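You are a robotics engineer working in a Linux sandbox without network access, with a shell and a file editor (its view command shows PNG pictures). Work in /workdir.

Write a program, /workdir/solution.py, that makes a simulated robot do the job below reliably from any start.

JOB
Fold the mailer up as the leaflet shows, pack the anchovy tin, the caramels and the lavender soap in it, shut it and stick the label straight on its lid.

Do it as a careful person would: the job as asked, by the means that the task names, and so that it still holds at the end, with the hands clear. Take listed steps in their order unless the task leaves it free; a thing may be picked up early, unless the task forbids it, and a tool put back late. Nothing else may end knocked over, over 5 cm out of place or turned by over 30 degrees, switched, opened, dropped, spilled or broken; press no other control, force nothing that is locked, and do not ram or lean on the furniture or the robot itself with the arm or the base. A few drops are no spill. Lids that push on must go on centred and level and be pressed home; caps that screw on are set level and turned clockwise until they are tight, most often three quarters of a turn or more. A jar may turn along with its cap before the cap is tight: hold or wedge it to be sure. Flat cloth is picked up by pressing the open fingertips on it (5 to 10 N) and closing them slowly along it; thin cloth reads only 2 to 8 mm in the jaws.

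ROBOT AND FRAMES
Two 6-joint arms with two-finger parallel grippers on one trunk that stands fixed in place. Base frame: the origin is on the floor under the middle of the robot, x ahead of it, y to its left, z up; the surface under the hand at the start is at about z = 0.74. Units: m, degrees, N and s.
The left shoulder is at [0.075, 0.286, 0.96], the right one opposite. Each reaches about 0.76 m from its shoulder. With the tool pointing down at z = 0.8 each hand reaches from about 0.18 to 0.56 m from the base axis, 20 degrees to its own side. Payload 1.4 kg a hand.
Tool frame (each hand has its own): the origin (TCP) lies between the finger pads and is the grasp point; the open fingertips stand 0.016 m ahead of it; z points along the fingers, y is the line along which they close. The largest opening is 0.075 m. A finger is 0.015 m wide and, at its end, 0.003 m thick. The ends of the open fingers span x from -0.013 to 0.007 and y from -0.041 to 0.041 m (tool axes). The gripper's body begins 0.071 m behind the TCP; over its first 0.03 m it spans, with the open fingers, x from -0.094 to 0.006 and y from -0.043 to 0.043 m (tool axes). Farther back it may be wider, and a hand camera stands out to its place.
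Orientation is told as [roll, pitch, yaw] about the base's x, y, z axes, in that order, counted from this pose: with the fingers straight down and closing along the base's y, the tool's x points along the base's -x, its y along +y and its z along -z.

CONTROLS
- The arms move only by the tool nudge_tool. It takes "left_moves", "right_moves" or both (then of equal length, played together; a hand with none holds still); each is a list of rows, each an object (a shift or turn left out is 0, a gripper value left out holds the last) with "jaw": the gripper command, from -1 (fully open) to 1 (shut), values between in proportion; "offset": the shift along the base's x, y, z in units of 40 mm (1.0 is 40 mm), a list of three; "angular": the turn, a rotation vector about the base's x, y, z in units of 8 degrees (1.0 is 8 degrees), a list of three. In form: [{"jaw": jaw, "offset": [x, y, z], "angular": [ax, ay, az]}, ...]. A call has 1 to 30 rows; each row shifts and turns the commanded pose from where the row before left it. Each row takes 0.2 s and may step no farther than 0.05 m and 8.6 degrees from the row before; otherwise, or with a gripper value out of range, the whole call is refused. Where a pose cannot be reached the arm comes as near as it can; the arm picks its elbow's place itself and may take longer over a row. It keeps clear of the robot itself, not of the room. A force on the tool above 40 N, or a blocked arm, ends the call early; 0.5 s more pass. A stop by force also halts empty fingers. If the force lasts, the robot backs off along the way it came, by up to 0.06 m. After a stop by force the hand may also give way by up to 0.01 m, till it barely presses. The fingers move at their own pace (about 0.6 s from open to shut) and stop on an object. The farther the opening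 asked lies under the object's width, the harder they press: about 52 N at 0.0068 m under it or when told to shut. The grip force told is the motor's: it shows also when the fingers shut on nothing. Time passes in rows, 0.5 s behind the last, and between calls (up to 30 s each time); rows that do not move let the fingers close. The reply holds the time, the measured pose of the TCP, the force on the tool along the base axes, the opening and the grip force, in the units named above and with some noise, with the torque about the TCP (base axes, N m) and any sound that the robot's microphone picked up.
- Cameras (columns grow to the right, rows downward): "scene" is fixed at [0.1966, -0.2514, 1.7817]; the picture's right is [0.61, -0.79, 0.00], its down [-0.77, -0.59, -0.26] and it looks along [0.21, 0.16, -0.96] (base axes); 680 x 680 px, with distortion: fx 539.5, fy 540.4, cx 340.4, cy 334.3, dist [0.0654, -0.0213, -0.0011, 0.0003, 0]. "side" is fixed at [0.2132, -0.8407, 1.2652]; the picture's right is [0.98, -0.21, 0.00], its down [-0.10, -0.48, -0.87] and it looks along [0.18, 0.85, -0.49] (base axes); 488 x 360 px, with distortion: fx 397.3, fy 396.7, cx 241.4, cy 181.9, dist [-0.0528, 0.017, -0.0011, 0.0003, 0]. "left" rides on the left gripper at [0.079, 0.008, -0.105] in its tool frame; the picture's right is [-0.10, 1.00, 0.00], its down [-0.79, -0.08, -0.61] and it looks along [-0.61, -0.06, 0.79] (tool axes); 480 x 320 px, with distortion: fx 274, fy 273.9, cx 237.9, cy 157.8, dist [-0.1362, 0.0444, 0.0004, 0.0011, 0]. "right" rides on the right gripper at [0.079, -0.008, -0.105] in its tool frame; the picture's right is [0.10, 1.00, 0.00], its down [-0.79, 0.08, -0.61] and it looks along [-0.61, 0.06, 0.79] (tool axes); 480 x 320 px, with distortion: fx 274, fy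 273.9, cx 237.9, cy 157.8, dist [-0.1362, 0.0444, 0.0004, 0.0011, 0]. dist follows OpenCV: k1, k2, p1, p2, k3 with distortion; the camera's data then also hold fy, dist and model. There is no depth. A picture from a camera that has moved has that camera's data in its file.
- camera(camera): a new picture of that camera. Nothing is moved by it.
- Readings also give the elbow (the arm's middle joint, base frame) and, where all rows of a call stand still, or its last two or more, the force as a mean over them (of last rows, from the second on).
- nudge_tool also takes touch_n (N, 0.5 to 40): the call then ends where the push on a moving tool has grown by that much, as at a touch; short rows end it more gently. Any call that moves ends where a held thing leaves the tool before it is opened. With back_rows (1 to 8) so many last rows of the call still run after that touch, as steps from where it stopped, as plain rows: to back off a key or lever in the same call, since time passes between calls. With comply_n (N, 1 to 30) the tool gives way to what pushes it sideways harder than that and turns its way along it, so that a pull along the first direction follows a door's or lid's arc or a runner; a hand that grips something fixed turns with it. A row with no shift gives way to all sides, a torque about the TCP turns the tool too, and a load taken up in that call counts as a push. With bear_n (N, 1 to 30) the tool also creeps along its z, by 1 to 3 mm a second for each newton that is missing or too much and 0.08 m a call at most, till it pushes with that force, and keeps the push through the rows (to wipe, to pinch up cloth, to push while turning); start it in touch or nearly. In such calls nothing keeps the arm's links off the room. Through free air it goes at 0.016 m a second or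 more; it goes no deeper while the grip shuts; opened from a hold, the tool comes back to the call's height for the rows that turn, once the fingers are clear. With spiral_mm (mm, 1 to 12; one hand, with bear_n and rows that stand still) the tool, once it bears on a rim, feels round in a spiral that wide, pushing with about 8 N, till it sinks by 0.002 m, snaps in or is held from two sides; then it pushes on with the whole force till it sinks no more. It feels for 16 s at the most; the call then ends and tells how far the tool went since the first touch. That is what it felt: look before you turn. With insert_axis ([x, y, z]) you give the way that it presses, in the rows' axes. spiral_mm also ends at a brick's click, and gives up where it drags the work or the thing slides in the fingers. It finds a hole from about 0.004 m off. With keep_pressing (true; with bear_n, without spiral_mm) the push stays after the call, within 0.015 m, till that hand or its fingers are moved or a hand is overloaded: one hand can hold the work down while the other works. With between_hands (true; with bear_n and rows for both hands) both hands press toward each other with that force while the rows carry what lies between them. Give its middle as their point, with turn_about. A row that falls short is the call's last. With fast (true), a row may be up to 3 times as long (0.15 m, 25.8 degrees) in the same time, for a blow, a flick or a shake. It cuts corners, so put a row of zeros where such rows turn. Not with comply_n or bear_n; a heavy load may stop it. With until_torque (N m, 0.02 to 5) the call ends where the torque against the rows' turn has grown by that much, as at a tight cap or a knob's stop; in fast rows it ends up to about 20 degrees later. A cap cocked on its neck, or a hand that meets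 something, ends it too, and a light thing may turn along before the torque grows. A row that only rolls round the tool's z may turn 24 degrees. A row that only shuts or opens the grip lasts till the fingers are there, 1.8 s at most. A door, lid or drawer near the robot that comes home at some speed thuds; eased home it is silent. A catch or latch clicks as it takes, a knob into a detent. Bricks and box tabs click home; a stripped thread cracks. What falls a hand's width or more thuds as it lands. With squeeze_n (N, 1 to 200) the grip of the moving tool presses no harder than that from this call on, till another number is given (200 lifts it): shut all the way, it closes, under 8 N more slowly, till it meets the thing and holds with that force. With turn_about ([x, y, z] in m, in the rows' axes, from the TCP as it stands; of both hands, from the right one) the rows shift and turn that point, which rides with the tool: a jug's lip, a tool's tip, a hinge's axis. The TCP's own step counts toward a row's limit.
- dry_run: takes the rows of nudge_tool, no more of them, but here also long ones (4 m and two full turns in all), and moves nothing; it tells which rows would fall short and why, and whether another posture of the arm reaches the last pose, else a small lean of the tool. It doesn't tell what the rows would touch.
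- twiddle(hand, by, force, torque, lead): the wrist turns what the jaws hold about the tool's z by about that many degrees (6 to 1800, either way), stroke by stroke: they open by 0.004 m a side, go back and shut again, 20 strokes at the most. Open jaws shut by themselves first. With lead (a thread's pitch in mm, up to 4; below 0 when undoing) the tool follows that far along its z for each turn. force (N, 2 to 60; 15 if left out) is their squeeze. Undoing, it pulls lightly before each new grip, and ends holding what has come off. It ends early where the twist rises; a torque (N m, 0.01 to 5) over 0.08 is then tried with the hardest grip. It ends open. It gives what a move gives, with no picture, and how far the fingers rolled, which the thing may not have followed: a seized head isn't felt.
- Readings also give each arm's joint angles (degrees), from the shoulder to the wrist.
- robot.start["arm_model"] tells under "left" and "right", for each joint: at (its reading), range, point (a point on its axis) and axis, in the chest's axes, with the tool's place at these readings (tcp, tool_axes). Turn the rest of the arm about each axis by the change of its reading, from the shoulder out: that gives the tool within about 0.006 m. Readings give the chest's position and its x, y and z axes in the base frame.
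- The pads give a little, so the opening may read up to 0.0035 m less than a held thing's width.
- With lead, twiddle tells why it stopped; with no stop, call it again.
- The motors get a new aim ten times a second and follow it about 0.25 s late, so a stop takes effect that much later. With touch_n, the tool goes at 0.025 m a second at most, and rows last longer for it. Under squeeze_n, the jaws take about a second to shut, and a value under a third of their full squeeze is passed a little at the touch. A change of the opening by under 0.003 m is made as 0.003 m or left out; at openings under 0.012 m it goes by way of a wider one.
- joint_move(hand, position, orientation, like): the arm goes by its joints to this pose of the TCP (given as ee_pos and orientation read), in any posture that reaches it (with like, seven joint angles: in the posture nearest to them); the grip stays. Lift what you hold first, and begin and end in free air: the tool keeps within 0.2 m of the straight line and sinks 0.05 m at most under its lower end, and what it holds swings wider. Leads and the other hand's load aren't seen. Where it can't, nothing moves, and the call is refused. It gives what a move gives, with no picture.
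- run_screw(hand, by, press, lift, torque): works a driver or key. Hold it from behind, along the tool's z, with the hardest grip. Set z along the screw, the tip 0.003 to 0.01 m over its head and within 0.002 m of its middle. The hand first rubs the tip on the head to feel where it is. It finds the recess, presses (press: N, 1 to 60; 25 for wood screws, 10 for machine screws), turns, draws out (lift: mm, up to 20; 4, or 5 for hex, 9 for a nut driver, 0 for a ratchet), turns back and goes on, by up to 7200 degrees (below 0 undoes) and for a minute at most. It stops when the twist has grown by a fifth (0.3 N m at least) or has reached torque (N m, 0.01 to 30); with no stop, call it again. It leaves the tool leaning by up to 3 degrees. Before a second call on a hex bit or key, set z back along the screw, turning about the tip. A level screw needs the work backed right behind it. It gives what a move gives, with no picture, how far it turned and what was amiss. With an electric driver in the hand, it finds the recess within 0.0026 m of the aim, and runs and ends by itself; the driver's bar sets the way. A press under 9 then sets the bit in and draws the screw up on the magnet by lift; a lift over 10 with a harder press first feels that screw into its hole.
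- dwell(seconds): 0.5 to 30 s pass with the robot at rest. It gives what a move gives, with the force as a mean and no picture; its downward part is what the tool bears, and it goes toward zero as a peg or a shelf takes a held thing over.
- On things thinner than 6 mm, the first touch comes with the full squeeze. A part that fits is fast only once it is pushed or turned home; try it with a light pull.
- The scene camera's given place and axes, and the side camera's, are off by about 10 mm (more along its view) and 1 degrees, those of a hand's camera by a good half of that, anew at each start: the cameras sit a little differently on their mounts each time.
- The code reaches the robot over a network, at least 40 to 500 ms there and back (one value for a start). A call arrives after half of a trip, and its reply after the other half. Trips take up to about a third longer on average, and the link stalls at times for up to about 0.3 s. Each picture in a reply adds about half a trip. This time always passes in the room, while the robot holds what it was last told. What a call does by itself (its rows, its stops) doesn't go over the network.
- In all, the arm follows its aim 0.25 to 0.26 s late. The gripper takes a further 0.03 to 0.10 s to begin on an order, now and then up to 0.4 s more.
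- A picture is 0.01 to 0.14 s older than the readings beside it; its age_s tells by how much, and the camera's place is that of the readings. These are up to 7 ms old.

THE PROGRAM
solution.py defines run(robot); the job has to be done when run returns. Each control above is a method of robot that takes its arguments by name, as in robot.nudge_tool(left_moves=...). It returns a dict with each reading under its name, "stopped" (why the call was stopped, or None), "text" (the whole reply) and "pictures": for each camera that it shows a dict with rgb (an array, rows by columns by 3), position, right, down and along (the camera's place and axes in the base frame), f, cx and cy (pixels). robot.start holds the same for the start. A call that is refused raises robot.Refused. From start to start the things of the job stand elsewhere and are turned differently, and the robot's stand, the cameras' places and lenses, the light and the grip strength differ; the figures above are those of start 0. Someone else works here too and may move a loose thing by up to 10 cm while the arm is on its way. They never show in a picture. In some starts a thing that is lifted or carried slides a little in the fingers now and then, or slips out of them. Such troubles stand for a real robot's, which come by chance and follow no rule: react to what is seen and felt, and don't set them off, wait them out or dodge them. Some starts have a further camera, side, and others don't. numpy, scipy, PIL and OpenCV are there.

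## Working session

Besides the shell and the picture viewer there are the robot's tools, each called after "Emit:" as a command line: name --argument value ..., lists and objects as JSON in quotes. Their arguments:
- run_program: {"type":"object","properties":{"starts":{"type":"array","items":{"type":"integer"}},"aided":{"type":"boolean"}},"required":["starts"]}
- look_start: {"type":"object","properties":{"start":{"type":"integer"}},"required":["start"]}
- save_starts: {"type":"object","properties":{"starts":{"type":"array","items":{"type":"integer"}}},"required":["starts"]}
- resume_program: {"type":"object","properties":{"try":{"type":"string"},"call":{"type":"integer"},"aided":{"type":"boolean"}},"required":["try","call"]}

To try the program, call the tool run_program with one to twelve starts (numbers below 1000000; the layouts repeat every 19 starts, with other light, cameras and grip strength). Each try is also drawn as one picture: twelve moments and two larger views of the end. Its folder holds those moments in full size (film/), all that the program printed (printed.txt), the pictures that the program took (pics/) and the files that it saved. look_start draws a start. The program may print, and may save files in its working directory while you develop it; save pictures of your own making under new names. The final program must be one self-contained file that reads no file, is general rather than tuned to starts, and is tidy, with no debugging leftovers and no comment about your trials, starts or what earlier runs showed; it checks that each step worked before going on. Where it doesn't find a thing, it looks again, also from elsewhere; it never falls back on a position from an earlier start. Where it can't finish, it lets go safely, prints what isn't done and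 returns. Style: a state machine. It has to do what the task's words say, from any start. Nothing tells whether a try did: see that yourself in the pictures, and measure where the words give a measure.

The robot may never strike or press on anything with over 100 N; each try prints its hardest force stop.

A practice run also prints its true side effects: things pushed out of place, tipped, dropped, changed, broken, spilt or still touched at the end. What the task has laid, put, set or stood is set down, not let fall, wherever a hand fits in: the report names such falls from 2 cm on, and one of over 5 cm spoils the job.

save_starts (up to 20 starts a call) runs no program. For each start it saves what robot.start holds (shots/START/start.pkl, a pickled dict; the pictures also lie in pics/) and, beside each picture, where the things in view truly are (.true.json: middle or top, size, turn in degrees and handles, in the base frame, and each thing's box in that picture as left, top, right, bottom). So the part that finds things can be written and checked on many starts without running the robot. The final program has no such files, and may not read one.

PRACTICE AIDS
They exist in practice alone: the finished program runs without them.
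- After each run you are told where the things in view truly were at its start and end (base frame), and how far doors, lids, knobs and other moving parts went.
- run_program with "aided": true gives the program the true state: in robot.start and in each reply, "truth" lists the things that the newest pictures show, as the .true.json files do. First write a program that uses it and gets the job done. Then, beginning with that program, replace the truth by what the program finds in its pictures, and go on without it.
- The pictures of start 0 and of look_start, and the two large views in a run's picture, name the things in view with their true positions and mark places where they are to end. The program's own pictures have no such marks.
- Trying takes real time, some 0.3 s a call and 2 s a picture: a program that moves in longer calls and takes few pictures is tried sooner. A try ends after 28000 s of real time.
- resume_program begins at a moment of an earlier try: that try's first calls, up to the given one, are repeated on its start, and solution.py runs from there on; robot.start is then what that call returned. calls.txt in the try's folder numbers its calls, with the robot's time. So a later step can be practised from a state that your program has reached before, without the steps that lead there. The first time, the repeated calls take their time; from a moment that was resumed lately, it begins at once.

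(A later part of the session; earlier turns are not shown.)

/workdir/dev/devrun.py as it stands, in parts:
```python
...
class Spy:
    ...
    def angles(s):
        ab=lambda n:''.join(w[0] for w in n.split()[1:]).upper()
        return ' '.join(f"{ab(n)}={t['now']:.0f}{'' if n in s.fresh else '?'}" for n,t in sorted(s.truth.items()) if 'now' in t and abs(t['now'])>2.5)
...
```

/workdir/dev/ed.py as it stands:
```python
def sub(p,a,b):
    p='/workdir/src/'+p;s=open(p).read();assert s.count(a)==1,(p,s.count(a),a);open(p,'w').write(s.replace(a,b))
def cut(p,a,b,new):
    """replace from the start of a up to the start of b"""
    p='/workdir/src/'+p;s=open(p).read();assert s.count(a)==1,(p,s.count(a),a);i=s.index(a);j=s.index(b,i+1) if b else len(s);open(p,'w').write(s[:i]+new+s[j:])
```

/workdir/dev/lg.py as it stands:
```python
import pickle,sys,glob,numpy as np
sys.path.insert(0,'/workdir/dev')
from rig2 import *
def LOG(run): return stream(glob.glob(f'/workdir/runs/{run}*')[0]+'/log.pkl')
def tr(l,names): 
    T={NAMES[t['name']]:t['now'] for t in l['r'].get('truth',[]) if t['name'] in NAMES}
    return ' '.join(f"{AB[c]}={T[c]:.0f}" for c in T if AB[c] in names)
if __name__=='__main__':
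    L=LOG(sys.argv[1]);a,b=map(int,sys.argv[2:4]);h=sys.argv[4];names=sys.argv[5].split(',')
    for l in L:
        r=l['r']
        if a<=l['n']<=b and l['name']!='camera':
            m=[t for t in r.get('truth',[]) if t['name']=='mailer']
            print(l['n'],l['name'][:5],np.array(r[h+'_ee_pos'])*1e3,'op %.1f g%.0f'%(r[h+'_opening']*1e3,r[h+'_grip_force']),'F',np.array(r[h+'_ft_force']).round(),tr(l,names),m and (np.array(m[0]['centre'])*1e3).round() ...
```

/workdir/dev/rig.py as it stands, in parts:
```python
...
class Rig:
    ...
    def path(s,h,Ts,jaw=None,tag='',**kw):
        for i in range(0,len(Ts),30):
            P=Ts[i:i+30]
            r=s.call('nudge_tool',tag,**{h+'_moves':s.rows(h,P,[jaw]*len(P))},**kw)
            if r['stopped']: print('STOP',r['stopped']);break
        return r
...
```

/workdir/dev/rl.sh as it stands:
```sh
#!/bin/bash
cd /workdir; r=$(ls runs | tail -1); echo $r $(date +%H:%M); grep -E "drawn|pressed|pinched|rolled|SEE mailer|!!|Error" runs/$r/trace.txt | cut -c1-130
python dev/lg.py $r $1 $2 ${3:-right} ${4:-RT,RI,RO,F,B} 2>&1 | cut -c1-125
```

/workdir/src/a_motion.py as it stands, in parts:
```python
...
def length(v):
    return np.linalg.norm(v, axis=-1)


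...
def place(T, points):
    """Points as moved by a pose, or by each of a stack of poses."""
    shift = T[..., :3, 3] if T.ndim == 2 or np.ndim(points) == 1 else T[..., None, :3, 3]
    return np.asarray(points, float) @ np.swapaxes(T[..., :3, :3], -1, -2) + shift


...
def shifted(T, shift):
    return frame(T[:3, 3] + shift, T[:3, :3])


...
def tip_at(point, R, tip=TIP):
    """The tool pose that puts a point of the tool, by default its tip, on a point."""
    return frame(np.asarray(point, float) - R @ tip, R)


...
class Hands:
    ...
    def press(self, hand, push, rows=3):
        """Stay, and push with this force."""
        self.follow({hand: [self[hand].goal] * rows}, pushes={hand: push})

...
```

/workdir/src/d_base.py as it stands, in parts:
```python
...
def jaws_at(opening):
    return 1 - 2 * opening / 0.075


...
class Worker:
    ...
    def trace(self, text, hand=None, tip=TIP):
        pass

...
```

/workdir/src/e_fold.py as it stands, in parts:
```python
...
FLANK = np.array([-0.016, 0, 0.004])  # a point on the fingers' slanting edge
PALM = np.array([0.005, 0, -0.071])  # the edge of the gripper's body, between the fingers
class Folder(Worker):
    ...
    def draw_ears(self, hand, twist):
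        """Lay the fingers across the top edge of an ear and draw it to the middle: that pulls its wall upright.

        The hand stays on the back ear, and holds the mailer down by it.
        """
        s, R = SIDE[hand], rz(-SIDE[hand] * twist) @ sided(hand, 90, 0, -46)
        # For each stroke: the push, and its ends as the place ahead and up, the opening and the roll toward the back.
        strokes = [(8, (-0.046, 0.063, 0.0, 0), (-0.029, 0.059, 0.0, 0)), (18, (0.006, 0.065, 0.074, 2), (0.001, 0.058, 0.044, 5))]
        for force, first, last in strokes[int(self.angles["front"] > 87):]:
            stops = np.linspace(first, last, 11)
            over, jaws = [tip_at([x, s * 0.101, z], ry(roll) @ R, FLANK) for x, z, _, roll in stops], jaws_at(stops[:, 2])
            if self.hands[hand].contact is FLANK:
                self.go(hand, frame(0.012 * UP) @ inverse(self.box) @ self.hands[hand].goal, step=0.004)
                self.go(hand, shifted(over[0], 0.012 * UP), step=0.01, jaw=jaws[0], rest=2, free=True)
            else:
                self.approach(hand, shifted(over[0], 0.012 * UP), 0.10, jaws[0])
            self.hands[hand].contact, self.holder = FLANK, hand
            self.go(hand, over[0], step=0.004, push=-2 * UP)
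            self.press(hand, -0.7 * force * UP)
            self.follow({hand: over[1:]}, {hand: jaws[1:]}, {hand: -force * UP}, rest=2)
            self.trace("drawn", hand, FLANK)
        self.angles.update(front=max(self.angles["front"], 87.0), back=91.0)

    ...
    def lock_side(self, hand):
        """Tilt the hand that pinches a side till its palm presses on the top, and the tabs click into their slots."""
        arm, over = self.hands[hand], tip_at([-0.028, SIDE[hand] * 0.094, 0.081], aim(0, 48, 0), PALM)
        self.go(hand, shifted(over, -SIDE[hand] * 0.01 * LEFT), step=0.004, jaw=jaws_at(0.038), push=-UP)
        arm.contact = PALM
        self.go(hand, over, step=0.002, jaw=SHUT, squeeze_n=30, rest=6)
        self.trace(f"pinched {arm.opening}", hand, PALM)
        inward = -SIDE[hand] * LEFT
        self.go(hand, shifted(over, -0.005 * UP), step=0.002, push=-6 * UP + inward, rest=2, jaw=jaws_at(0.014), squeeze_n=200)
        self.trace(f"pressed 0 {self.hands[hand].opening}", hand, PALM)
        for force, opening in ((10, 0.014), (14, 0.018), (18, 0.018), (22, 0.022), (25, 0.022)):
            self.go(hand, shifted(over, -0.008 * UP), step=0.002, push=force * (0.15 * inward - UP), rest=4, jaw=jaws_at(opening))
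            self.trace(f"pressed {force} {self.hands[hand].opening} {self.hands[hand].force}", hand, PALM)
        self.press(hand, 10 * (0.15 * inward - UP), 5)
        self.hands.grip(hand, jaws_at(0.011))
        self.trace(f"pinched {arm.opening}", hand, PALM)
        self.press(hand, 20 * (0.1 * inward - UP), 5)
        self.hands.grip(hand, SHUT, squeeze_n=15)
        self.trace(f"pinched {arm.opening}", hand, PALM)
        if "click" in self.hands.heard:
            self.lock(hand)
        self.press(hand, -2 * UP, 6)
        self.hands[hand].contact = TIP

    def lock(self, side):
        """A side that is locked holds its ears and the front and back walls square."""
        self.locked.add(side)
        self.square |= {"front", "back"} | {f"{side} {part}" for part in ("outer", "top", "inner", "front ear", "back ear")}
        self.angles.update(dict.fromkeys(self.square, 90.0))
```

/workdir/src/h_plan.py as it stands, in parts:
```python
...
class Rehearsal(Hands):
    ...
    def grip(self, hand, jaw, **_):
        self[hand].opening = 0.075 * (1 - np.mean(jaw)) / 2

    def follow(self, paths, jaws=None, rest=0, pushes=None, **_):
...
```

```bash
cd /workdir; cat > dev/ears.py <<'E'
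import sys; sys.path.insert(0,'/workdir/dev')
from lg import *
L=LOG(sys.argv[1]);a,b=map(int,sys.argv[2:4]);h=sys.argv[4]
for l in L:
    if isinstance(l,dict) and 'r' in l and a<=l['n']<=b:
        T={t['name']:t for t in l['r'].get('truth',[])}
        g=lambda n,k:T.get(n,{}).get(k)
        print(l['n'],[(g(f'mailer {s} {e} ear','axis'),g(f'mailer {s} {e} ear','now')) for s in (h,) for e in('front','back')],g('mailer front wall','now'),g('mailer back wall','now'),g(f'mailer {h} wall top','now'),g(f'mailer {h} inner wall','now'),g(f'mailer {h} outer wall','now'),g('mailer','tilt'))
E
python dev/ears.py 085_start5 570 593 right; python dev/ears.py 075_start5 644 668 right | sed -n '1,11p;19,22p'
```

```text
570 [([-0.09, 0.0, 1.0], 86.7), ([0.04, 0.0, -1.0], 88.9)] None None 2.3 28.9 71.9 0
571 [([-0.09, 0.0, 1.0], 89.2), ([0.04, 0.0, -1.0], 89.5)] None None 6.3 38.5 87.8 0
572 [([-0.09, 0.0, 1.0], 90.1), ([0.03, 0.0, -1.0], 90.0)] None None 10.6 46.7 90.4 0
573 [([-0.09, 0.0, 1.0], 90.1), ([0.03, 0.0, -1.0], 90.0)] None None 25.1 59.6 90.4 0
574 [([-0.09, 0.0, 1.0], 90.0), ([0.03, 0.0, -1.0], 90.0)] None None 26.7 84.6 90.4 0
575 [([-0.09, 0.0, 1.0], 90.0), ([0.03, 0.0, -1.0], 90.0)] 84.8 None 26.0 106.7 90.4 0
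576 [([-0.09, 0.0, 1.0], 90.0), ([0.03, 0.0, -1.0], 90.0)] 84.8 None 24.4 130.2 90.4 0
577 [([-0.09, 0.0, 1.0], 89.6), ([0.03, 0.0, -1.0], 89.6)] None 91.5 20.1 128.4 89.9 0
578 [([-0.09, 0.0, 1.0], 90.0), ([0.03, 0.0, -1.0], 90.1)] None None 52.0 125.5 90.5 0
579 [([-0.09, 0.0, 1.0], 89.9), ([0.03, 0.0, -1.0], 90.0)] None None 50.3 123.1 90.4 0
580 [([-0.09, 0.0, 1.0], 89.9), ([0.02, 0.0, -1.0], 89.9)] None None 51.7 122.0 90.3 0
581 [([-0.09, 0.0, 1.0], 89.5), ([0.02, 0.0, -1.0], 89.5)] None 91.4 56.7 113.0 89.7 0
582 [([-0.09, 0.0, 1.0], 89.5), ([0.02, 0.0, -1.0], 89.5)] None 91.4 60.5 109.5 89.5 0
583 [([-0.09, 0.0, 1.0], 89.4), ([0.02, 0.0, -1.0], 89.5)] None 91.4 68.4 98.4 89.0 0
584 [([-0.09, 0.0, 1.0], 89.4), ([0.02, 0.0, -1.0], 89.5)] None 91.4 70.3 96.6 89.0 0
585 [([-0.09, 0.0, 1.0], 89.4), ([0.02, 0.0, -1.0], 89.5)] None 91.3 71.4 95.6 89.0 0
586 [([-0.09, 0.0, 1.0], 89.6), ([0.02, 0.0, -1.0], 89.6)] None None 69.2 110.9 90.0 0
587 [([-0.09, 0.0, 1.0], 89.6), ([0.02, 0.0, -1.0], 89.6)] None None 68.8 111.3 90.0 0
588 [([-0.09, 0.0, 1.0], 89.6), ([0.02, 0.0, -1.0], 89.6)] None None 68.7 111.4 90.0 0
589 [([-0.09, 0.0, 1.0], 89.6), ([0.02, 0.0, -1.0], 89.6)] None None 68.7 111.3 90.0 0
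590 [([-0.09, 0.0, 1.0], 89.6), ([0.02, 0.0, -1.0], 89.6)] None None 68.7 111.3 90.0 0
591 [([-0.09, 0.0, 1.0], 89.4), ([0.02, 0.0, -1.0], 89.5)] None 91.4 64.0 98.5 88.7 0
592 [([-0.09, 0.0, 1.0], 88.8), ([0.03, 0.0, -1.0], 89.3)] None None 48.1 85.8 85.0 0
593 [([-0.09, 0.0, 1.0], 83.3), ([0.02, 0.0, -1.0], 87.9)] None None 38.8 75.0 51.8 0
644 [([-0.01, 0.0, 1.0], 90.0), ([-0.08, 0.0, -1.0], 90.0)] None None 51.3 63.0 90.4 0
645 [([-0.01, 0.0, 1.0], 90.0), ([-0.08, 0.0, -1.0], 90.0)] None None 67.0 65.2 90.4 0
646 [([-0.01, 0.0, 1.0], 89.4), ([-0.08, 0.0, -1.0], 89.2)] None None 79.6 66.8 87.6 0
647 [([-0.01, 0.0, 1.0], 89.4), ([-0.08, 0.0, -1.0], 89.3)] None None 83.1 75.0 88.5 0
648 [([-0.01, 0.0, 1.0], 89.6), ([-0.07, 0.0, -1.0], 89.5)] None None 73.3 106.9 89.9 0
649 [([-0.01, 0.0, 1.0], 89.5), ([-0.07, 0.0, -1.0], 89.5)] None None 72.9 106.2 89.8 0
650 [([-0.01, 0.0, 1.0], 89.5), ([-0.07, 0.0, -1.0], 89.5)] None None 72.9 106.2 89.8 0
651 [([-0.01, 0.0, 1.0], 89.6), ([-0.06, 0.0, -1.0], 89.6)] None None 73.3 106.9 89.9 0
652 [([-0.01, 0.0, 1.0], 89.6), ([-0.06, 0.0, -1.0], 89.6)] None None 73.2 106.9 89.9 0
653 [([-0.01, 0.0, 1.0], 89.6), ([-0.06, 0.0, -1.0], 89.6)] None None 76.0 104.3 90.0 0
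654 [([-0.01, 0.0, 1.0], 89.7), ([-0.06, 0.0, -1.0], 89.7)] None None 80.6 99.7 90.1 0
662 [([-0.01, 0.0, 1.0], 89.5), ([-0.06, 0.0, -1.0], 89.5)] None None 79.9 99.4 89.6 0
663 [([-0.01, 0.0, 1.0], 89.5), ([-0.06, 0.0, -1.0], 89.5)] None None 79.9 99.4 89.6 0
664 [([-0.01, 0.0, 1.0], 89.5), ([-0.06, 0.0, -1.0], 89.5)] None None 79.9 99.4 89.6 0
665 [([-0.01, 0.0, 1.0], 89.8), ([-0.06, 0.0, -1.0], 89.8)] None None 79.9 99.4 90.2 0
```

```bash
cd /workdir; python - <<'E'
import sys; sys.path.insert(0,'/workdir/dev')
from lg import *
for run,a,b in (('085_start5',577,591),('084_start5',578,587),('075_start5',651,655)):
  for l in LOG(run):
    if isinstance(l,dict) and 'r' in l and a<=l['n']<=b:
        r=l['r'];F=np.array(r['right_ft_force']);M=np.array(r['right_wrist_torque'])
        print(l['n'],F,M,r['right_orientation'],'x of force %.0f y %.0f'%(-M[1]/F[2]*1e3,M[0]/F[2]*1e3),tr(l,['RT','RI']))
E
```

```text
577 [-0.3  0.5  3.8] [0.1 0.2 0.1] [-2.4, -44.4, 1.1] x of force -47 y 29 RI=128 RT=20
578 [ 1.3  3.2 -2.2] [0.2 0.1 0.1] [-2.2, -45.3, 0.3] x of force 41 y -73 RI=126 RT=52
579 [-1.8 -0.1 12.7] [-0.1  0.5 -0.1] [-1.7, -45.9, 0.2] x of force -40 y -10 RI=123 RT=50
580 [-5.3 -1.3 20.8] [-0.2  1.  -0.2] [-1.8, -45.9, 0.3] x of force -48 y -9 RI=122 RT=52
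581 [-5.9 -1.1 21.5] [-0.2  0.8 -0.1] [-1.5, -46.2, 0.1] x of force -39 y -7 RI=113 RT=57
582 [-6.2 -1.5 26.8] [-0.2  1.  -0.2] [-1.8, -46.3, 0.3] x of force -37 y -7 RI=110 RT=60
583 [-4.6 -1.5 26.4] [-0.3  0.9 -0.3] [-1.9, -46.4, 0.1] x of force -36 y -12 RI=98 RT=68
584 [-5.3 -0.9 28.6] [-0.3  1.  -0.4] [-2.3, -46.1, 0.5] x of force -34 y -12 RI=97 RT=70
585 [-6.3  0.3 17. ] [-0.3  0.7 -0.5] [-1.4, -47.0, -0.4] x of force -38 y -17 RI=96 RT=71
586 [-1.4  0.2  3.4] [0.4 0.4 0.2] [-2.8, -47.2, 0.4] x of force -126 y 126 RI=111 RT=69
587 [-5.3 -2.9 16.9] [0.2 0.8 0.1] [-2.5, -46.8, 0.3] x of force -49 y 12 RI=111 RT=69
588 [-4.6 -2.7 26.7] [0.2 1.3 0.1] [-2.9, -46.5, 0.7] x of force -48 y 8 RI=111 RT=69
589 [-5.7 -2.8 26.8] [-0.2  1.2 -0.3] [-2.9, -46.5, 0.7] x of force -44 y -6 RI=111 RT=69
590 [-6.3 -1.  11.7] [ 0.   0.7 -0.3] [-2.4, -47.0, 0.1] x of force -58 y 0 RI=111 RT=69
591 [-3.8  0.3  8.4] [-0.1  0.2 -0.1] [-0.5, -47.3, -0.8] x of force -25 y -11 RI=98 RT=64
578 [ 0.   2.1 -1.6] [0.2 0.  0.1] [-2.2, -45.4, 0.4] x of force 19 y -125 RI=125 RT=52
579 [ 2.2  3.2 -3.2] [-0.1  0.1  0. ] [-1.3, -45.7, 0.1] x of force 19 y 34 RI=123 RT=48
580 [0.1 1.9 1. ] [ 0.1 -0.   0. ] [-1.6, -45.8, 0.2] x of force 10 y 80 RI=124 RT=50
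581 [-5.4 -1.7 16.9] [0.1 0.7 0.1] [-2.7, -45.8, 0.9] x of force -43 y 7 RI=120 RT=59
582 [-5.3 -2.  22.5] [0.  1.2 0. ] [-2.9, -45.7, 1.1] x of force -53 y 0 RI=119 RT=61
583 [-4.1 -1.8 26.6] [ 0.   1.3 -0. ] [-3.2, -45.5, 1.4] x of force -47 y 0 RI=118 RT=62
584 [-4.8 -0.7 30.2] [ 0.   1.3 -0.1] [-4.0, -44.8, 1.9] x of force -43 y 0 RI=116 RT=64
585 [-5.7 -2.3 34.2] [ 0.1  1.4 -0.1] [-4.5, -44.7, 2.2] x of force -42 y 1 RI=112 RT=67
586 [-5.3 -1.8 14.4] [ 0.   1.1 -0.1] [-2.7, -46.3, 0.7] x of force -76 y 2 RI=112 RT=68
587 [-3.9  0.1  7.5] [-0.1  0.2  0. ] [-1.0, -46.9, -0.4] x of force -32 y -9 RI=102 RT=61
651 [-1.5 -1.1 -0.4] [ 0.1  0.  -0.1] [-1.9, -23.4, -0.7] x of force 0 y -300 RI=107 RT=73
652 [0.6 2.2 0.8] [ 0.  -0.1 -0.1] [-2.1, -23.2, -0.6] x of force 175 y 25 RI=107 RT=73
653 [ 0.   0.9 14.3] [ 0.1 -0.  -0.1] [-2.3, -23.1, -0.5] x of force 2 y 7 RI=104 RT=76
654 [-0.2  1.  16.6] [ 0.  -0.1 -0.1] [-2.3, -23.1, -0.5] x of force 8 y 2 RI=100 RT=81
655 [-0.9 -0.4  4.1] [ 0.2  0.  -0.1] [-2.0, -23.6, -0.7] x of force -5 y 44 RI=100 RT=81
```

```bash
cd /workdir; python - <<'E'
import sys; sys.path.insert(0,'/workdir/dev')
from ed import *
sub('e_fold.py','''        self.angles.update(front=max(self.angles["front"], 87.0), back=91.0)''','''        self.follow({hand: [tip_at([x, s * 0.101, 0.058], ry(roll) @ R, FLANK) for x, roll in np.linspace((0.001, 5), (0.0, -2), 6)]}, pushes={hand: -force * UP}, rest=2)
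        self.trace("drawn", hand, FLANK)
        self.angles.update(front=max(self.angles["front"], 87.0), back=91.0)''')
sub('e_fold.py','''        self.press(hand, 10 * (0.15 * inward - UP), 5)
        self.hands.grip(hand, jaws_at(0.011))
        self.trace(f"pinched {arm.opening}", hand, PALM)
        self.press(hand, 20 * (0.1 * inward - UP), 5)
        self.hands.grip(hand, SHUT, squeeze_n=15)
''','''        self.press(hand, 10 * (0.15 * inward - UP), 5)
        self.hands.grip(hand, SHUT, squeeze_n=12)
        self.trace(f"pinched {arm.opening}", hand, PALM)
        self.press(hand, 20 * (0.1 * inward - UP), 5)
''')
E
```

```text
(no output)
```

Emit:
resume_program --try "077_start5" --call 549 --aided true

```text
start 5: the program ran to its end; ended at 988 s after 54 calls; force stops 0; side effects: none; picture: runs/086_start5/film.png
truly, at the start (base frame, m): mailer middle [0.387, -0.059, 0.741], turned -102.0 degrees; anchovy tin middle [0.393, 0.273, 0.749], turned -74.0 degrees; mailer inside top [0.391, -0.06, 0.743], turned -102.0 degrees; caramels middle [0.613, 0.199, 0.749], turned 107.0 degrees; lavender soap middle [0.326, -0.37, 0.749], turned 77.0 degrees; label middle [0.448, -0.416, 0.815], turned -95.0 degrees; mailer left front ear middle [0.326, 0.078, 0.741], turned to -0.0 degrees (shut 90.0, open 0.0); mailer front wall middle [0.299, -0.04, 0.741], turned to 0.0 degrees (shut 90.0, open 0.0); mailer left outer wall middle [0.415, 0.068, 0.741], turned to -0.0 degrees (shut 90.0, open 0.0); mailer right front ear middle [0.274, -0.159, 0.741], turned to -0.0 degrees (shut 90.0, open 0.0); mailer left wall top middle [0.422, 0.102, 0.741], turned to 0.0 degrees (shut 90.0, open 0.0); mailer right outer wall middle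 [0.359, -0.186, 0.741], turned to -0.0 degrees (shut 90.0, open 0.0); mailer right wall top middle [0.352, -0.22, 0.741], turned to 0.0 degrees (shut 90.0, open 0.0); mailer left inner wall middle [0.429, 0.135, 0.741], turned to 0.0 degrees (shut 90.0, open 0.0); mailer right inner wall middle [0.345, -0.254, 0.741], turned to 0.0 degrees (shut 90.0, open 0.0); mailer right back ear middle [0.448, -0.197, 0.741], turned to 0.0 degrees (shut 90.0, open 0.0)
truly, at the end (base frame, m): mailer middle [0.393, -0.007, 0.741], turned -88.0 degrees; anchovy tin middle [0.344, 0.448, 0.749], turned -74.0 degrees; mailer inside top [0.397, -0.007, 0.743], turned -88.0 degrees; caramels middle [0.613, 0.199, 0.749], turned 107.0 degrees; lavender soap middle [0.326, -0.37, 0.749], turned 77.0 degrees; label middle [0.448, -0.416, 0.815], turned -95.0 degrees; mailer right wall top middle [0.398, -0.144, 0.794], turned to 42.2 degrees (shut 90.0, open 0.0); mailer left inner wall middle [0.384, 0.192, 0.742], turned to 0.2 degrees (shut 90.0, open 0.0); mailer right inner wall middle [0.397, -0.114, 0.803], turned to 76.2 degrees (shut 90.0, open 0.0); mailer left lid wing middle [0.458, 0.106, 0.862], turned to -0.2 degrees (shut 90.0, open 0.0); mailer left wall top middle [0.386, 0.158, 0.742], turned to 0.4 degrees (shut 90.0, open 0.0); mailer right front ear middle [0.362, -0.106, 0.773], turned to 84.3 degrees (shut 90.0, open 0.0); mailer left front ear middle [0.353, 0.091, 0.773], turned to 78.9 degrees (shut 90.0, open 0.0); mailer right outer wall middle [0.398, -0.125, 0.766], turned to 51.5 degrees (shut 90.0, open 0.0); mailer right lid wing middle [0.468, -0.114, 0.862], turned to -1.5 degrees (shut 90.0, open 0.0); mailer left outer wall middle [0.387, 0.123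, 0.742], turned to 0.1 degrees (shut 90.0, open 0.0)
truly, parts that move: mailer left front ear turns from 90 (shut) to 0 (open) degrees: -0 at the start, -0 to 91.2 on the way, 78.9 at the end; mailer front wall turns from 90 (shut) to 0 (open) degrees: 0 at the start, 0 to 92.3 on the way, 86.7 at the end; mailer left outer wall turns from 90 (shut) to 0 (open) degrees: -0 at the start, -0 to 0.2 on the way, 0.1 at the end; mailer right front ear turns from 90 (shut) to 0 (open) degrees: -0 at the start, -0 to 90.1 on the way, 84.3 at the end; mailer left wall top turns from 90 (shut) to 0 (open) degrees: 0 at the start, 0 to 0.4 on the way, 0.4 at the end; mailer right outer wall turns from 90 (shut) to 0 (open) degrees: -0 at the start, -0 to 90.6 on the way, 51.5 at the end; mailer right wall top turns from 90 (shut) to 0 (open) degrees: 0 at the start, 0 to 75.1 on the way, 42.2 at the end; mailer left inner wall turns from 90 (shut) to 0 (open) degrees: 0 at the start, 0 to 0.2 on the way, 0.2 at the end
```

```bash
cd /workdir; dev/rl.sh 572 592 | grep -vE "rolled|SEE"; python dev/ears.py 086_start5 560 590 right | cut -c1-100 | awk 'NR%3==0'
```

```text
086_start5 13:45
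  [557] drawn l [-37.8 100.4  58.5] miss [8.8 0.6 0.5] felt [ 1.7 -0.9 -9.6]
  [562] drawn l [  0.1 102.2  55.9] miss [ 0.9 -1.2  2.1] felt [  0.8  -0.8 -18. ]
  [563] drawn l [  0.5 102.5  54.6] miss [-0.5 -1.5  3.4] felt [ -0.8   0.1 -17.5]
  [579] pinched 0.01 r [-32.5 -95.2  78. ] miss [4.5 1.2 3. ] felt [ 0.4 -0.5  1.8]
  [580] pressed 0 0.0142 r [-32.  -94.1  76.6] miss [ 4.   0.1 -0.6] felt [ 1.8  0.8 -6.8]
  [581] pressed 10 0.014 [-5.8 -2.8 18.7] r [-31.9 -94.5  75.7] miss [ 3.9  0.5 -2.7] felt [  2.7   1.8 -12.2]
  [582] pressed 14 0.0184 [-6.3 -2.3 22.7] r [-32.3 -93.2  74.9] miss [ 4.3 -0.8 -1.9] felt [  2.9   2.  -17.1]
  [583] pressed 18 0.0184 [-6.9 -0.9 24.5] r [-32.4 -93.   74. ] miss [ 4.4 -1.  -1. ] felt [  3.2   2.7 -22.1]
  [584] pressed 22 0.0224 [-6.1 -0.3 27.7] r [-33.5 -92.4  71.2] miss [ 5.5 -1.6  1.8] felt [  2.7   2.7 -25.4]
  [585] pressed 25 0.0224 [-5.6 -1.6 29.1] r [-34.1 -93.1  69.7] miss [ 6.1 -0.9  3.3] felt [  2.5   3.2 -28. ]
  [587] pinched 0.0176 r [-31.5 -92.5  74. ] miss [ 3.5 -1.5 -1. ] felt [  3.2   1.6 -15.4]
  [588] pinched 0.0174 r [-32.2 -93.5  73.4] miss [ 4.2 -0.5 -0.4] felt [  3.3   2.2 -25.4]
572 nudge [ 378.1 -126.1  809.4] op 54.8 g0 F [-1. -4.  4.] RT=6 RO=89 RI=38 [390.  -6. 741.] 
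573 nudge [ 377.5 -119.   809.2] op 47.6 g0 F [-2. -6. -1.] RT=13 RO=90 RI=50 [390.  -6. 741.] 
574 nudge [ 378.8 -103.8  808.5] op 44.8 g0 F [ 0. -3. -1.] RT=27 RI=60 RO=90 [390.  -6. 741.] 
575 nudge [376.9 -96.  800.2] op 41.6 g1 F [-3. -4.  4.] RT=27 RI=84 RO=90 [390.  -6. 741.] 
576 nudge [375.1 -95.9 786. ] op 35.8 g0 F [-4. -2.  2.] RI=113 RT=25 RO=90 F=89 [390.  -6. 741.] 
577 nudge [378.5 -96.4 775.2] op 28.4 g0 F [-5. -3.  3.] RI=132 RO=90 RT=23 F=89 [390.  -6. 741.] 
578 nudge [409.9 -94.3 765.5] op 36.8 g0 F [-3. -0.  8.] RI=132 RO=90 RT=20 B=92 [391.  -6. 741.] 
579 nudge [ 416.8 -106.1  766.4] op 10.0 g26 F [ 1.  4. -3.] RO=91 RI=126 RT=52 [394.  -7. 742.] 
580 nudge [ 417.2 -104.6  764.6] op 14.2 g2 F [-3. -0. 12.] RO=90 RI=123 RT=51 [394.  -7. 741.] 
581 nudge [ 417.3 -105.1  763.6] op 14.0 g2 F [-6. -3. 19.] RO=90 RI=118 RT=56 [394.  -7. 741.] 
582 nudge [ 417.1 -103.6  763.1] op 18.4 g2 F [-6. -2. 23.] RI=108 RO=90 RT=63 [394.  -7. 741.] 
583 nudge [ 417.2 -103.7  762.3] op 18.4 g1 F [-7. -1. 24.] RI=102 RO=89 RT=69 [394.  -7. 741.] 
584 nudge [ 416.  -103.   759.4] op 22.4 g0 F [-6. -0. 28.] RI=94 RO=89 RT=73 B=91 [394.  -7. 741.] 
585 nudge [ 415.2 -104.1  757.8] op 22.4 g1 F [-6. -2. 29.] RI=92 RO=89 RT=75 B=91 [394.  -7. 741.] 
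586 nudge [ 418.4 -101.4  762.7] op 22.4 g1 F [-6.  0. 19.] RI=91 RO=89 RT=75 B=91 [394.  -7. 741.] 
587 nudge [ 418.5 -103.4  762.8] op 17.6 g11 F [-6. -1. 19.] RI=96 RO=90 RT=75 [394.  -7. 741.] 
588 nudge [ 417.6 -104.5  762. ] op 17.4 g11 F [-5. -0. 26.] RI=96 RO=90 RT=75 [394.  -7. 741.] 
589 nudge [ 419.3 -103.4  763.2] op 17.2 g10 F [-6. -0. 11.] RI=97 RO=90 RT=74 [394.  -7. 741.] 
590 nudge [ 420.6 -100.8  764.3] op 30.2 g0 F [-4.  1.  8.] RI=91 RO=89 RT=70 B=91 [394.  -7. 741.] 
591 nudge [ 384.2 -158.   812. ] op 40.2 g0 F [ 2.  1. -4.] RT=42 RI=76 RO=52 [394.  -7. 741.] 
592 nudge [ 382.8 -157.7  812.4] op 40.2 g0 F [ 2.  2. -5.] RT=42 RI=76 RO=52 [394.  -7. 741.] 
562 [(None, None), (None, None)] 86.6 92.3 None 27.8 None 0
565 [(None, None), (None, None)] 88.4 91.9 1.3 27.8 None 0
568 [(None, None), (None, None)] 88.4 91.9 1.3 27.8 None 0
571 [([-0.03, 0.0, 1.0], 87.8), ([0.03, 0.0, -1.0], 88.9)] None None 2.0 28.5 71.7 0
574 [([-0.03, 0.0, 1.0], 90.0), ([0.03, 0.0, -1.0], 90.0)] None None 26.6 59.8 90.4 0
577 [([-0.02, 0.0, 1.0], 89.6), ([0.03, 0.0, -1.0], 89.6)] 88.6 None 23.4 131.9 89.9 0
580 [([-0.02, 0.0, 1.0], 90.0), ([0.02, 0.0, -1.0], 90.0)] None None 51.0 122.7 90.4 0
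583 [([-0.01, 0.0, 1.0], 89.5), ([0.02, 0.0, -1.0], 89.5)] None None 68.7 101.9 89.3 0
586 [([-0.01, 0.0, 1.0], 89.5), ([0.02, 0.0, -1.0], 89.5)] None 91.3 75.1 91.2 88.9 0
589 [([-0.01, 0.0, 1.0], 89.5), ([0.02, 0.0, -1.0], 89.5)] None None 74.5 96.6 89.6 0
```

```bash
cd /workdir; ls old; grep -rn "84, 73" old dev 2>/dev/null | cut -c1-250 | head -3; python - <<'E'
import sys; sys.path.insert(0,'/workdir/dev')
from ed import *
cut('e_fold.py','''        inward = -SIDE[hand] * LEFT
        self.go(hand, shifted(over, -0.005 * UP), step=0.002, push=-6''','''        if "click" in self.hands.heard:
            self.lock(hand)''','''        inward = -SIDE[hand] * LEFT
        self.go(hand, shifted(over, -0.005 * UP), step=0.002, push=-6 * UP + inward, rest=2, jaw=jaws_at(0.016), squeeze_n=200)
        self.trace(f"pressed 0 {self.hands[hand].opening}", hand, PALM)
        rolled = tip_at(place(over, PALM) - 0.008 * UP, rx(SIDE[hand] * 7) @ over[:3, :3], PALM)
        for force in (10, 16, 21, 25, 29):
            self.go(hand, rolled, step=0.002, push=force * (0.1 * inward - UP), rest=4)
            self.trace(f"pressed {force} {self.hands[hand].opening} {self.hands[hand].force}", hand, PALM)
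            if length(self.hands[hand].force) > 35:
                break
''')
E
```

```text
d_fold.py
e_pack.py
f_lid.py
src_q
```

Emit:
resume_program --try "077_start5" --call 549 --aided true

```text
start 5: the program ran to its end; ended at 984 s after 51 calls; force stops 0; side effects: none; picture: runs/087_start5/film.png
truly, at the start (base frame, m): mailer middle [0.387, -0.059, 0.741], turned -102.0 degrees; anchovy tin middle [0.393, 0.273, 0.749], turned -74.0 degrees; mailer inside top [0.391, -0.06, 0.743], turned -102.0 degrees; caramels middle [0.613, 0.199, 0.749], turned 107.0 degrees; lavender soap middle [0.326, -0.37, 0.749], turned 77.0 degrees; label middle [0.448, -0.416, 0.815], turned -95.0 degrees; mailer left front ear middle [0.326, 0.078, 0.741], turned to -0.0 degrees (shut 90.0, open 0.0); mailer front wall middle [0.299, -0.04, 0.741], turned to 0.0 degrees (shut 90.0, open 0.0); mailer left outer wall middle [0.415, 0.068, 0.741], turned to -0.0 degrees (shut 90.0, open 0.0); mailer right front ear middle [0.274, -0.159, 0.741], turned to -0.0 degrees (shut 90.0, open 0.0); mailer left wall top middle [0.422, 0.102, 0.741], turned to 0.0 degrees (shut 90.0, open 0.0); mailer right outer wall middle [0.359, -0.186, 0.741], turned to -0.0 degrees (shut 90.0, open 0.0); mailer right wall top middle [0.352, -0.22, 0.741], turned to 0.0 degrees (shut 90.0, open 0.0); mailer left inner wall middle [0.429, 0.135, 0.741], turned to 0.0 degrees (shut 90.0, open 0.0); mailer right inner wall middle [0.345, -0.254, 0.741], turned to 0.0 degrees (shut 90.0, open 0.0); mailer right back ear middle [0.448, -0.197, 0.741], turned to 0.0 degrees (shut 90.0, open 0.0)
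truly, at the end (base frame, m): mailer middle [0.392, -0.008, 0.741], turned -88.0 degrees; anchovy tin middle [0.344, 0.448, 0.749], turned -74.0 degrees; mailer inside top [0.396, -0.007, 0.743], turned -88.0 degrees; caramels middle [0.613, 0.199, 0.749], turned 107.0 degrees; lavender soap middle [0.326, -0.37, 0.749], turned 77.0 degrees; label middle [0.448, -0.416, 0.815], turned -95.0 degrees; mailer right wall top middle [0.398, -0.145, 0.794], turned to 40.1 degrees (shut 90.0, open 0.0); mailer left inner wall middle [0.384, 0.191, 0.742], turned to 0.2 degrees (shut 90.0, open 0.0); mailer right inner wall middle [0.396, -0.114, 0.804], turned to 75.9 degrees (shut 90.0, open 0.0); mailer left lid wing middle [0.458, 0.105, 0.862], turned to -0.6 degrees (shut 90.0, open 0.0); mailer left wall top middle [0.386, 0.157, 0.742], turned to 0.4 degrees (shut 90.0, open 0.0); mailer right front ear middle [0.361, -0.106, 0.773], turned to 84.2 degrees (shut 90.0, open 0.0); mailer left front ear middle [0.353, 0.09, 0.773], turned to 80.5 degrees (shut 90.0, open 0.0); mailer right outer wall middle [0.397, -0.126, 0.766], turned to 51.6 degrees (shut 90.0, open 0.0); mailer right lid wing middle [0.467, -0.115, 0.862], turned to -1.5 degrees (shut 90.0, open 0.0); mailer left outer wall middle [0.387, 0.122, 0.742], turned to 0.1 degrees (shut 90.0, open 0.0)
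truly, parts that move: mailer left front ear turns from 90 (shut) to 0 (open) degrees: -0 at the start, -0 to 91.1 on the way, 80.5 at the end; mailer front wall turns from 90 (shut) to 0 (open) degrees: 0 at the start, 0 to 92.3 on the way, 86.6 at the end; mailer left outer wall turns from 90 (shut) to 0 (open) degrees: -0 at the start, -0 to 0.1 on the way, 0.1 at the end; mailer right front ear turns from 90 (shut) to 0 (open) degrees: -0 at the start, -0 to 90 on the way, 84.2 at the end; mailer left wall top turns from 90 (shut) to 0 (open) degrees: 0 at the start, 0 to 0.4 on the way, 0.4 at the end; mailer right outer wall turns from 90 (shut) to 0 (open) degrees: -0 at the start, -0 to 90.6 on the way, 51.6 at the end; mailer right wall top turns from 90 (shut) to 0 (open) degrees: 0 at the start, 0 to 70.5 on the way, 40.1 at the end; mailer left inner wall turns from 90 (shut) to 0 (open) degrees: 0 at the start, 0 to 0.2 on the way, 0.2 at the end
```

```bash
cd /workdir; dev/rl.sh 578 590 | grep -vE "rolled|SEE|drawn"; python dev/tipd.py 087_start5 579 587 right
```

```text
087_start5 13:51
  [579] pinched 0.01 r [-31.8 -95.3  77.8] miss [3.8 1.3 3.2] felt [-0.1 -0.5  2.4]
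  [580] pressed 0 0.016 r [-30.9 -93.9  76.8] miss [ 2.9 -0.1 -0.8] felt [ 0.7  0.4 -5.3]
  [581] pressed 10 0.0162 [-6.2 -4.9 15.3] r [-30.8 -92.4  74.4] miss [ 2.8 -1.6 -1.4] felt [  3.9   1.1 -16.9]
  [582] pressed 16 0.0164 [-5.6 -5.1 19.8] r [-31.2 -92.1  73.7] miss [ 3.2 -1.9 -0.7] felt [  4.4   1.7 -23. ]
  [583] pressed 21 0.0166 [-4.1 -5.2 24.5] r [-31.5 -92.3  73.1] miss [ 3.5 -1.7 -0.1] felt [  4.7   2.3 -28.5]
  [584] pressed 25 0.0166 [-5.4 -4.5 27.3] r [-32.7 -93.4  70.1] miss [ 4.7 -0.6  2.9] felt [  4.6   2.8 -31.7]
  [585] pressed 29 0.0168 [-3.5 -5.6 30. ] r [-33.6 -93.8  69. ] miss [ 5.6 -0.2  4. ] felt [  4.9   3.3 -36.2]
578 nudge [408.7 -92.8 765.3] op 38.2 g2 F [-2.  1.  7.] RI=128 RO=90 RT=21 B=92 [390.  -6. 741.] 
579 nudge [ 417.  -106.2  766.3] op 10.0 g27 F [ 3.  3. -3.] RO=91 RI=126 RT=51 [393.  -8. 742.] 
580 nudge [ 417.9 -104.1  764.9] op 16.0 g1 F [-3. -0. 12.] RO=90 RI=123 RT=48 [393.  -8. 741.] 
581 nudge [ 417.9 -107.8  765.1] op 16.2 g2 F [-6. -5. 15.] RO=90 RI=115 RT=64 [393.  -8. 741.] 
582 nudge [ 417.3 -107.6  764.1] op 16.4 g3 F [-6. -5. 20.] RO=90 RI=114 RT=66 [393.  -8. 741.] 
583 nudge [ 416.9 -107.9  763.5] op 16.6 g4 F [-4. -5. 24.] RO=90 RI=112 RT=68 [393.  -8. 741.] 
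584 nudge [ 415.2 -109.5  760.1] op 16.6 g5 F [-5. -4. 27.] RO=90 RI=110 RT=70 [393.  -8. 741.] 
585 nudge [ 414.1 -110.1  758.9] op 16.8 g5 F [-4. -6. 30.] RO=90 RI=109 RT=70 [393.  -8. 741.] 
586 nudge [ 419.7 -108.8  764.8] op 16.6 g4 F [-6. -3. 10.] RO=90 RI=110 RT=70 [393.  -8. 741.] 
587 nudge [ 420.5 -107.5  765.4] op 29.6 g0 F [-3. -2.  4.] RO=90 RI=107 RT=64 [393.  -8. 741.] 
588 nudge [ 377.  -159.   808.7] op 39.6 g0 F [ 1.  1. -4.] RT=40 RI=76 RO=52 [393.  -8. 742.] 
589 nudge [ 377.6 -159.2  809.5] op 39.6 g0 F [ 0.  2. -4.] RT=40 RI=76 RO=52 [393.  -8. 741.] 
590 nudge [ 377.7 -159.3  809.7] op 39.6 g0 F [ 1.  2. -4.] RT=40 RI=76 RO=52 [392.  -8. 741.] 
579 lead [29. 95. 12.] trail [ 29. 105.  12.] d 56.4 n -4.6 roll -4 O T I 91 51 126 F [ 3.  3. -3.] g27.1
580 lead [31. 89. 11.] trail [ 30. 105.  11.] d 58.1 n -5.2 roll -3 O T I 90 48 123 F [-3. -0. 12.] g1.4
581 lead [31. 95. 10.] trail [ 30. 111.  13.] d 57.2 n -3.5 roll -12 O T I 90 64 115 F [-6. -5. 15.] g2.3
582 lead [30. 95.  9.] trail [ 29. 111.  12.] d 58.1 n -3.1 roll -12 O T I 90 66 114 F [-6. -5. 20.] g2.9
583 lead [29. 95.  8.] trail [ 29. 112.  11.] d 58.6 n -3.3 roll -12 O T I 90 68 112 F [-4. -5. 24.] g4.3
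584 lead [28. 97.  5.] trail [ 27. 113.   8.] d 61.9 n -5.1 roll -13 O T I 90 70 110 F [-5. -4. 27.] g4.8
585 lead [26. 97.  4.] trail [ 26. 114.   7.] d 63.1 n -5.7 roll -13 O T I 90 70 109 F [-4. -6. 30.] g4.9
586 lead [32. 96. 10.] trail [ 32. 113.  13.] d 57.0 n -4.5 roll -13 O T I 90 70 110 F [-6. -3. 10.] g3.9
587 lead [34. 89.  9.] trail [ 32. 118.  14.] d 58.1 n -4.8 roll -13 O T I 90 64 107 F [-3. -2.  4.] g0.3
```

```bash
cd /workdir; python - <<'E'
import sys; sys.path.insert(0,'/workdir/dev')
from lg import *
for run,a,b in (('087_start5',579,587),):
  for l in LOG(run):
    if isinstance(l,dict) and 'r' in l and a<=l['n']<=b:
        r=l['r'];F=np.array(r['right_ft_force']);M=np.array(r['right_wrist_torque'])
        T={t['name']:t for t in r['truth']}
        print(l['n'],F,M,r['right_orientation'],'palm would give %.2f'%(0.044*F[0]+0.056*F[2]),r['right_joint angles'],[T['mailer right '+n]['now'] for n in('outer wall','wall top','inner wall')],r['clock'])
E
ls start0; ls dev | tr '\n' ' '
```

```text
579 [ 3.1  3.3 -3. ] [0.1 0.1 0. ] [-1.7, -45.1, 0.0] palm would give -0.03 [36.3, 30.9, 0.0, 130.7, -19.8, 116.3, 27.8] [90.6, 51.3, 126.0] 949.0
580 [-2.7 -0.1 11.5] [0.1 0.5 0.1] [-1.0, -45.5, 0.0] palm would give 0.53 [36.3, 31.4, 0.0, 130.9, -21.0, 115.9, 27.5] [90.4, 48.5, 122.9] 950.7
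581 [-6.2 -4.9 15.3] [0.3 0.5 0.1] [-13.1, -46.0, 8.7] palm would give 0.58 [39.0, 33.1, 0.0, 127.9, -17.0, 123.3, 24.8] [90.4, 64.5, 115.2] 953.1
582 [-5.6 -5.1 19.8] [0.3 0.8 0.2] [-13.3, -45.7, 8.9] palm would give 0.86 [39.1, 33.2, 0.0, 127.7, -16.5, 123.3, 24.8] [90.3, 66.2, 113.7] 954.8
583 [-4.1 -5.2 24.5] [0.4 1.2 0.1] [-13.7, -45.5, 9.2] palm would give 1.19 [39.1, 33.3, 0.0, 127.7, -16.4, 123.4, 24.7] [90.1, 68.4, 111.6] 956.5
584 [-5.4 -4.5 27.3] [0.6 1.1 0.2] [-14.3, -44.9, 9.7] palm would give 1.29 [39.1, 33.8, 0.0, 127.5, -16.0, 123.4, 24.7] [90.0, 69.9, 110.1] 958.3
585 [-3.5 -5.6 30. ] [0.6 1.4 0.3] [-14.6, -44.6, 9.9] palm would give 1.53 [39.2, 34.0, 0.0, 127.6, -15.8, 123.5, 24.6] [89.9, 70.5, 109.4] 960.0
586 [-6.2 -2.7  9.7] [0.4 0.4 0.2] [-14.1, -45.9, 9.2] palm would give 0.27 [38.9, 33.4, 0.0, 127.3, -16.4, 123.8, 24.6] [89.9, 70.2, 109.8] 962.0
587 [-2.9 -2.2  4.5] [-0.  0.  0.] [-13.7, -46.1, 9.0] palm would give 0.12 [39.0, 33.4, 0.0, 127.2, -16.5, 123.8, 24.7] [89.6, 64.3, 107.4] 963.3
pics
__pycache__ aid.py all19.sh an1.py an2.py an3.py an4.py an5.py an6.py an7.py b1.sh blk.py brief.sh cal5.pkl cal5.py check.py clk.py clk2.py clr.py coll.py coll2.py crop.py devrun.py dry.py dry2.py ears.py ed.py exp_walls.py facts.py hh.pkl hhfit.pkl kin.py lay.py lay2.py lg.py lib_dev.py lk.py lk_old.py logv.py lv.py mk19.py mkpairs.py mont.py o_back.py o_ear.py o_hold.py o_hold2.py o_label.py o_r.py o_tuck.py o_tuck2.py o_wing.py opt.py ov.py pairs.pkl reg.py reh.py res.sh rig.py rig2.py rl.sh show.sh smoke.py t1.py t10.py t11.py t12.py t13.py t14.py t15.py t16.py t17.py t18.py t2.py t20.py t21.py t22.py t23.py t3.py t30.py t31.py t32.py t33.py t34.py t4.py t40.py t41.py t42.py t5.py t50.py t51.py t52.py t6.py t60.py t61.py t62.py t63.py t7.py t8.py t9.py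 tipd.py v1.py v2.py v3.py vis0.py w19.pkl 
```

```bash
cd /workdir; python - <<'E'
import sys; sys.path.insert(0,'/workdir/dev')
from ed import *
cut('e_fold.py','''        for force in (10, 16, 21, 25, 29):''','''        if "click" in self.hands.heard:
            self.lock(hand)''','''        for force in (10, 20, 29, 33, 36, 39, 42, 46):
            self.go(hand, rolled, step=0.002, push=force * (0.1 * inward - UP), rest=4)
            self.trace(f"pressed {force} {self.hands[hand].opening} {self.hands[hand].force}", hand, PALM)
            if "click" in self.hands.heard:
                break
''')
E
```

```text
(no output)
```

Emit:
resume_program --try "077_start5" --call 549 --aided true

```text
start 5: the program ran to its end; ended at 983 s after 51 calls; force stops 0; side effects: none; picture: runs/088_start5/film.png
truly, at the start (base frame, m): mailer middle [0.387, -0.059, 0.741], turned -102.0 degrees; anchovy tin middle [0.393, 0.273, 0.749], turned -74.0 degrees; mailer inside top [0.391, -0.06, 0.743], turned -102.0 degrees; caramels middle [0.613, 0.199, 0.749], turned 107.0 degrees; lavender soap middle [0.326, -0.37, 0.749], turned 77.0 degrees; label middle [0.448, -0.416, 0.815], turned -95.0 degrees; mailer left front ear middle [0.326, 0.078, 0.741], turned to -0.0 degrees (shut 90.0, open 0.0); mailer front wall middle [0.299, -0.04, 0.741], turned to 0.0 degrees (shut 90.0, open 0.0); mailer left outer wall middle [0.415, 0.068, 0.741], turned to -0.0 degrees (shut 90.0, open 0.0); mailer right front ear middle [0.274, -0.159, 0.741], turned to -0.0 degrees (shut 90.0, open 0.0); mailer left wall top middle [0.422, 0.102, 0.741], turned to 0.0 degrees (shut 90.0, open 0.0); mailer right outer wall middle [0.359, -0.186, 0.741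], turned to -0.0 degrees (shut 90.0, open 0.0); mailer right wall top middle [0.352, -0.22, 0.741], turned to 0.0 degrees (shut 90.0, open 0.0); mailer left inner wall middle [0.429, 0.135, 0.741], turned to 0.0 degrees (shut 90.0, open 0.0); mailer right inner wall middle [0.345, -0.254, 0.741], turned to 0.0 degrees (shut 90.0, open 0.0); mailer right back ear middle [0.448, -0.197, 0.741], turned to 0.0 degrees (shut 90.0, open 0.0)
truly, at the end (base frame, m): mailer middle [0.391, -0.007, 0.741], turned -88.0 degrees; anchovy tin middle [0.344, 0.448, 0.749], turned -74.0 degrees; mailer inside top [0.395, -0.007, 0.743], turned -88.0 degrees; caramels middle [0.613, 0.199, 0.749], turned 107.0 degrees; lavender soap middle [0.326, -0.37, 0.749], turned 77.0 degrees; label middle [0.448, -0.416, 0.815], turned -95.0 degrees; mailer left inner wall middle [0.384, 0.192, 0.742], turned to 0.2 degrees (shut 90.0, open 0.0); mailer left lid wing middle [0.446, 0.105, 0.863], turned to -1.2 degrees (shut 90.0, open 0.0); mailer left wall top middle [0.386, 0.157, 0.742], turned to 0.4 degrees (shut 90.0, open 0.0); mailer right lid wing middle [0.454, -0.116, 0.863], turned to -1.5 degrees (shut 90.0, open 0.0); mailer right wall top middle [0.395, -0.103, 0.804], turned to 93.0 degrees (shut 90.0, open 0.0); mailer left front ear middle [0.354, 0.09, 0.772], turned to 80.9 degrees (shut 90.0, open 0.0); mailer left outer wall middle [0.387, 0.123, 0.742], turned to 0.2 degrees (shut 90.0, open 0.0); mailer right outer wall middle [0.395, -0.106, 0.773], turned to 89.6 degrees (shut 90.0, open 0.0); mailer right inner wall middle [0.395, -0.099, 0.773], turned to 86.3 degrees (shut 90.0, open 0.0); mailer left back ear middle [0.42, 0.094, 0.771], turned to 79.1 degrees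 (shut 90.0, open 0.0)
truly, parts that move: mailer left front ear turns from 90 (shut) to 0 (open) degrees: -0 at the start, -0 to 90.3 on the way, 80.9 at the end; mailer front wall turns from 90 (shut) to 0 (open) degrees: 0 at the start, 0 to 92.3 on the way, 88.7 at the end; mailer left outer wall turns from 90 (shut) to 0 (open) degrees: -0 at the start, -0 to 0.2 on the way, 0.2 at the end; mailer right front ear turns from 90 (shut) to 0 (open) degrees: -0 at the start, -0 to 90 on the way, 89.5 at the end; mailer left wall top turns from 90 (shut) to 0 (open) degrees: 0 at the start, 0 to 0.4 on the way, 0.4 at the end; mailer right outer wall turns from 90 (shut) to 0 (open) degrees: -0 at the start, -0 to 90.5 on the way, 89.6 at the end; mailer right wall top turns from 90 (shut) to 0 (open) degrees: 0 at the start, 0 to 94.1 on the way, 93 at the end; mailer left inner wall turns from 90 (shut) to 0 (open) degrees: 0 at the start, 0 to 0.2 on the way, 0.2 at the end
```

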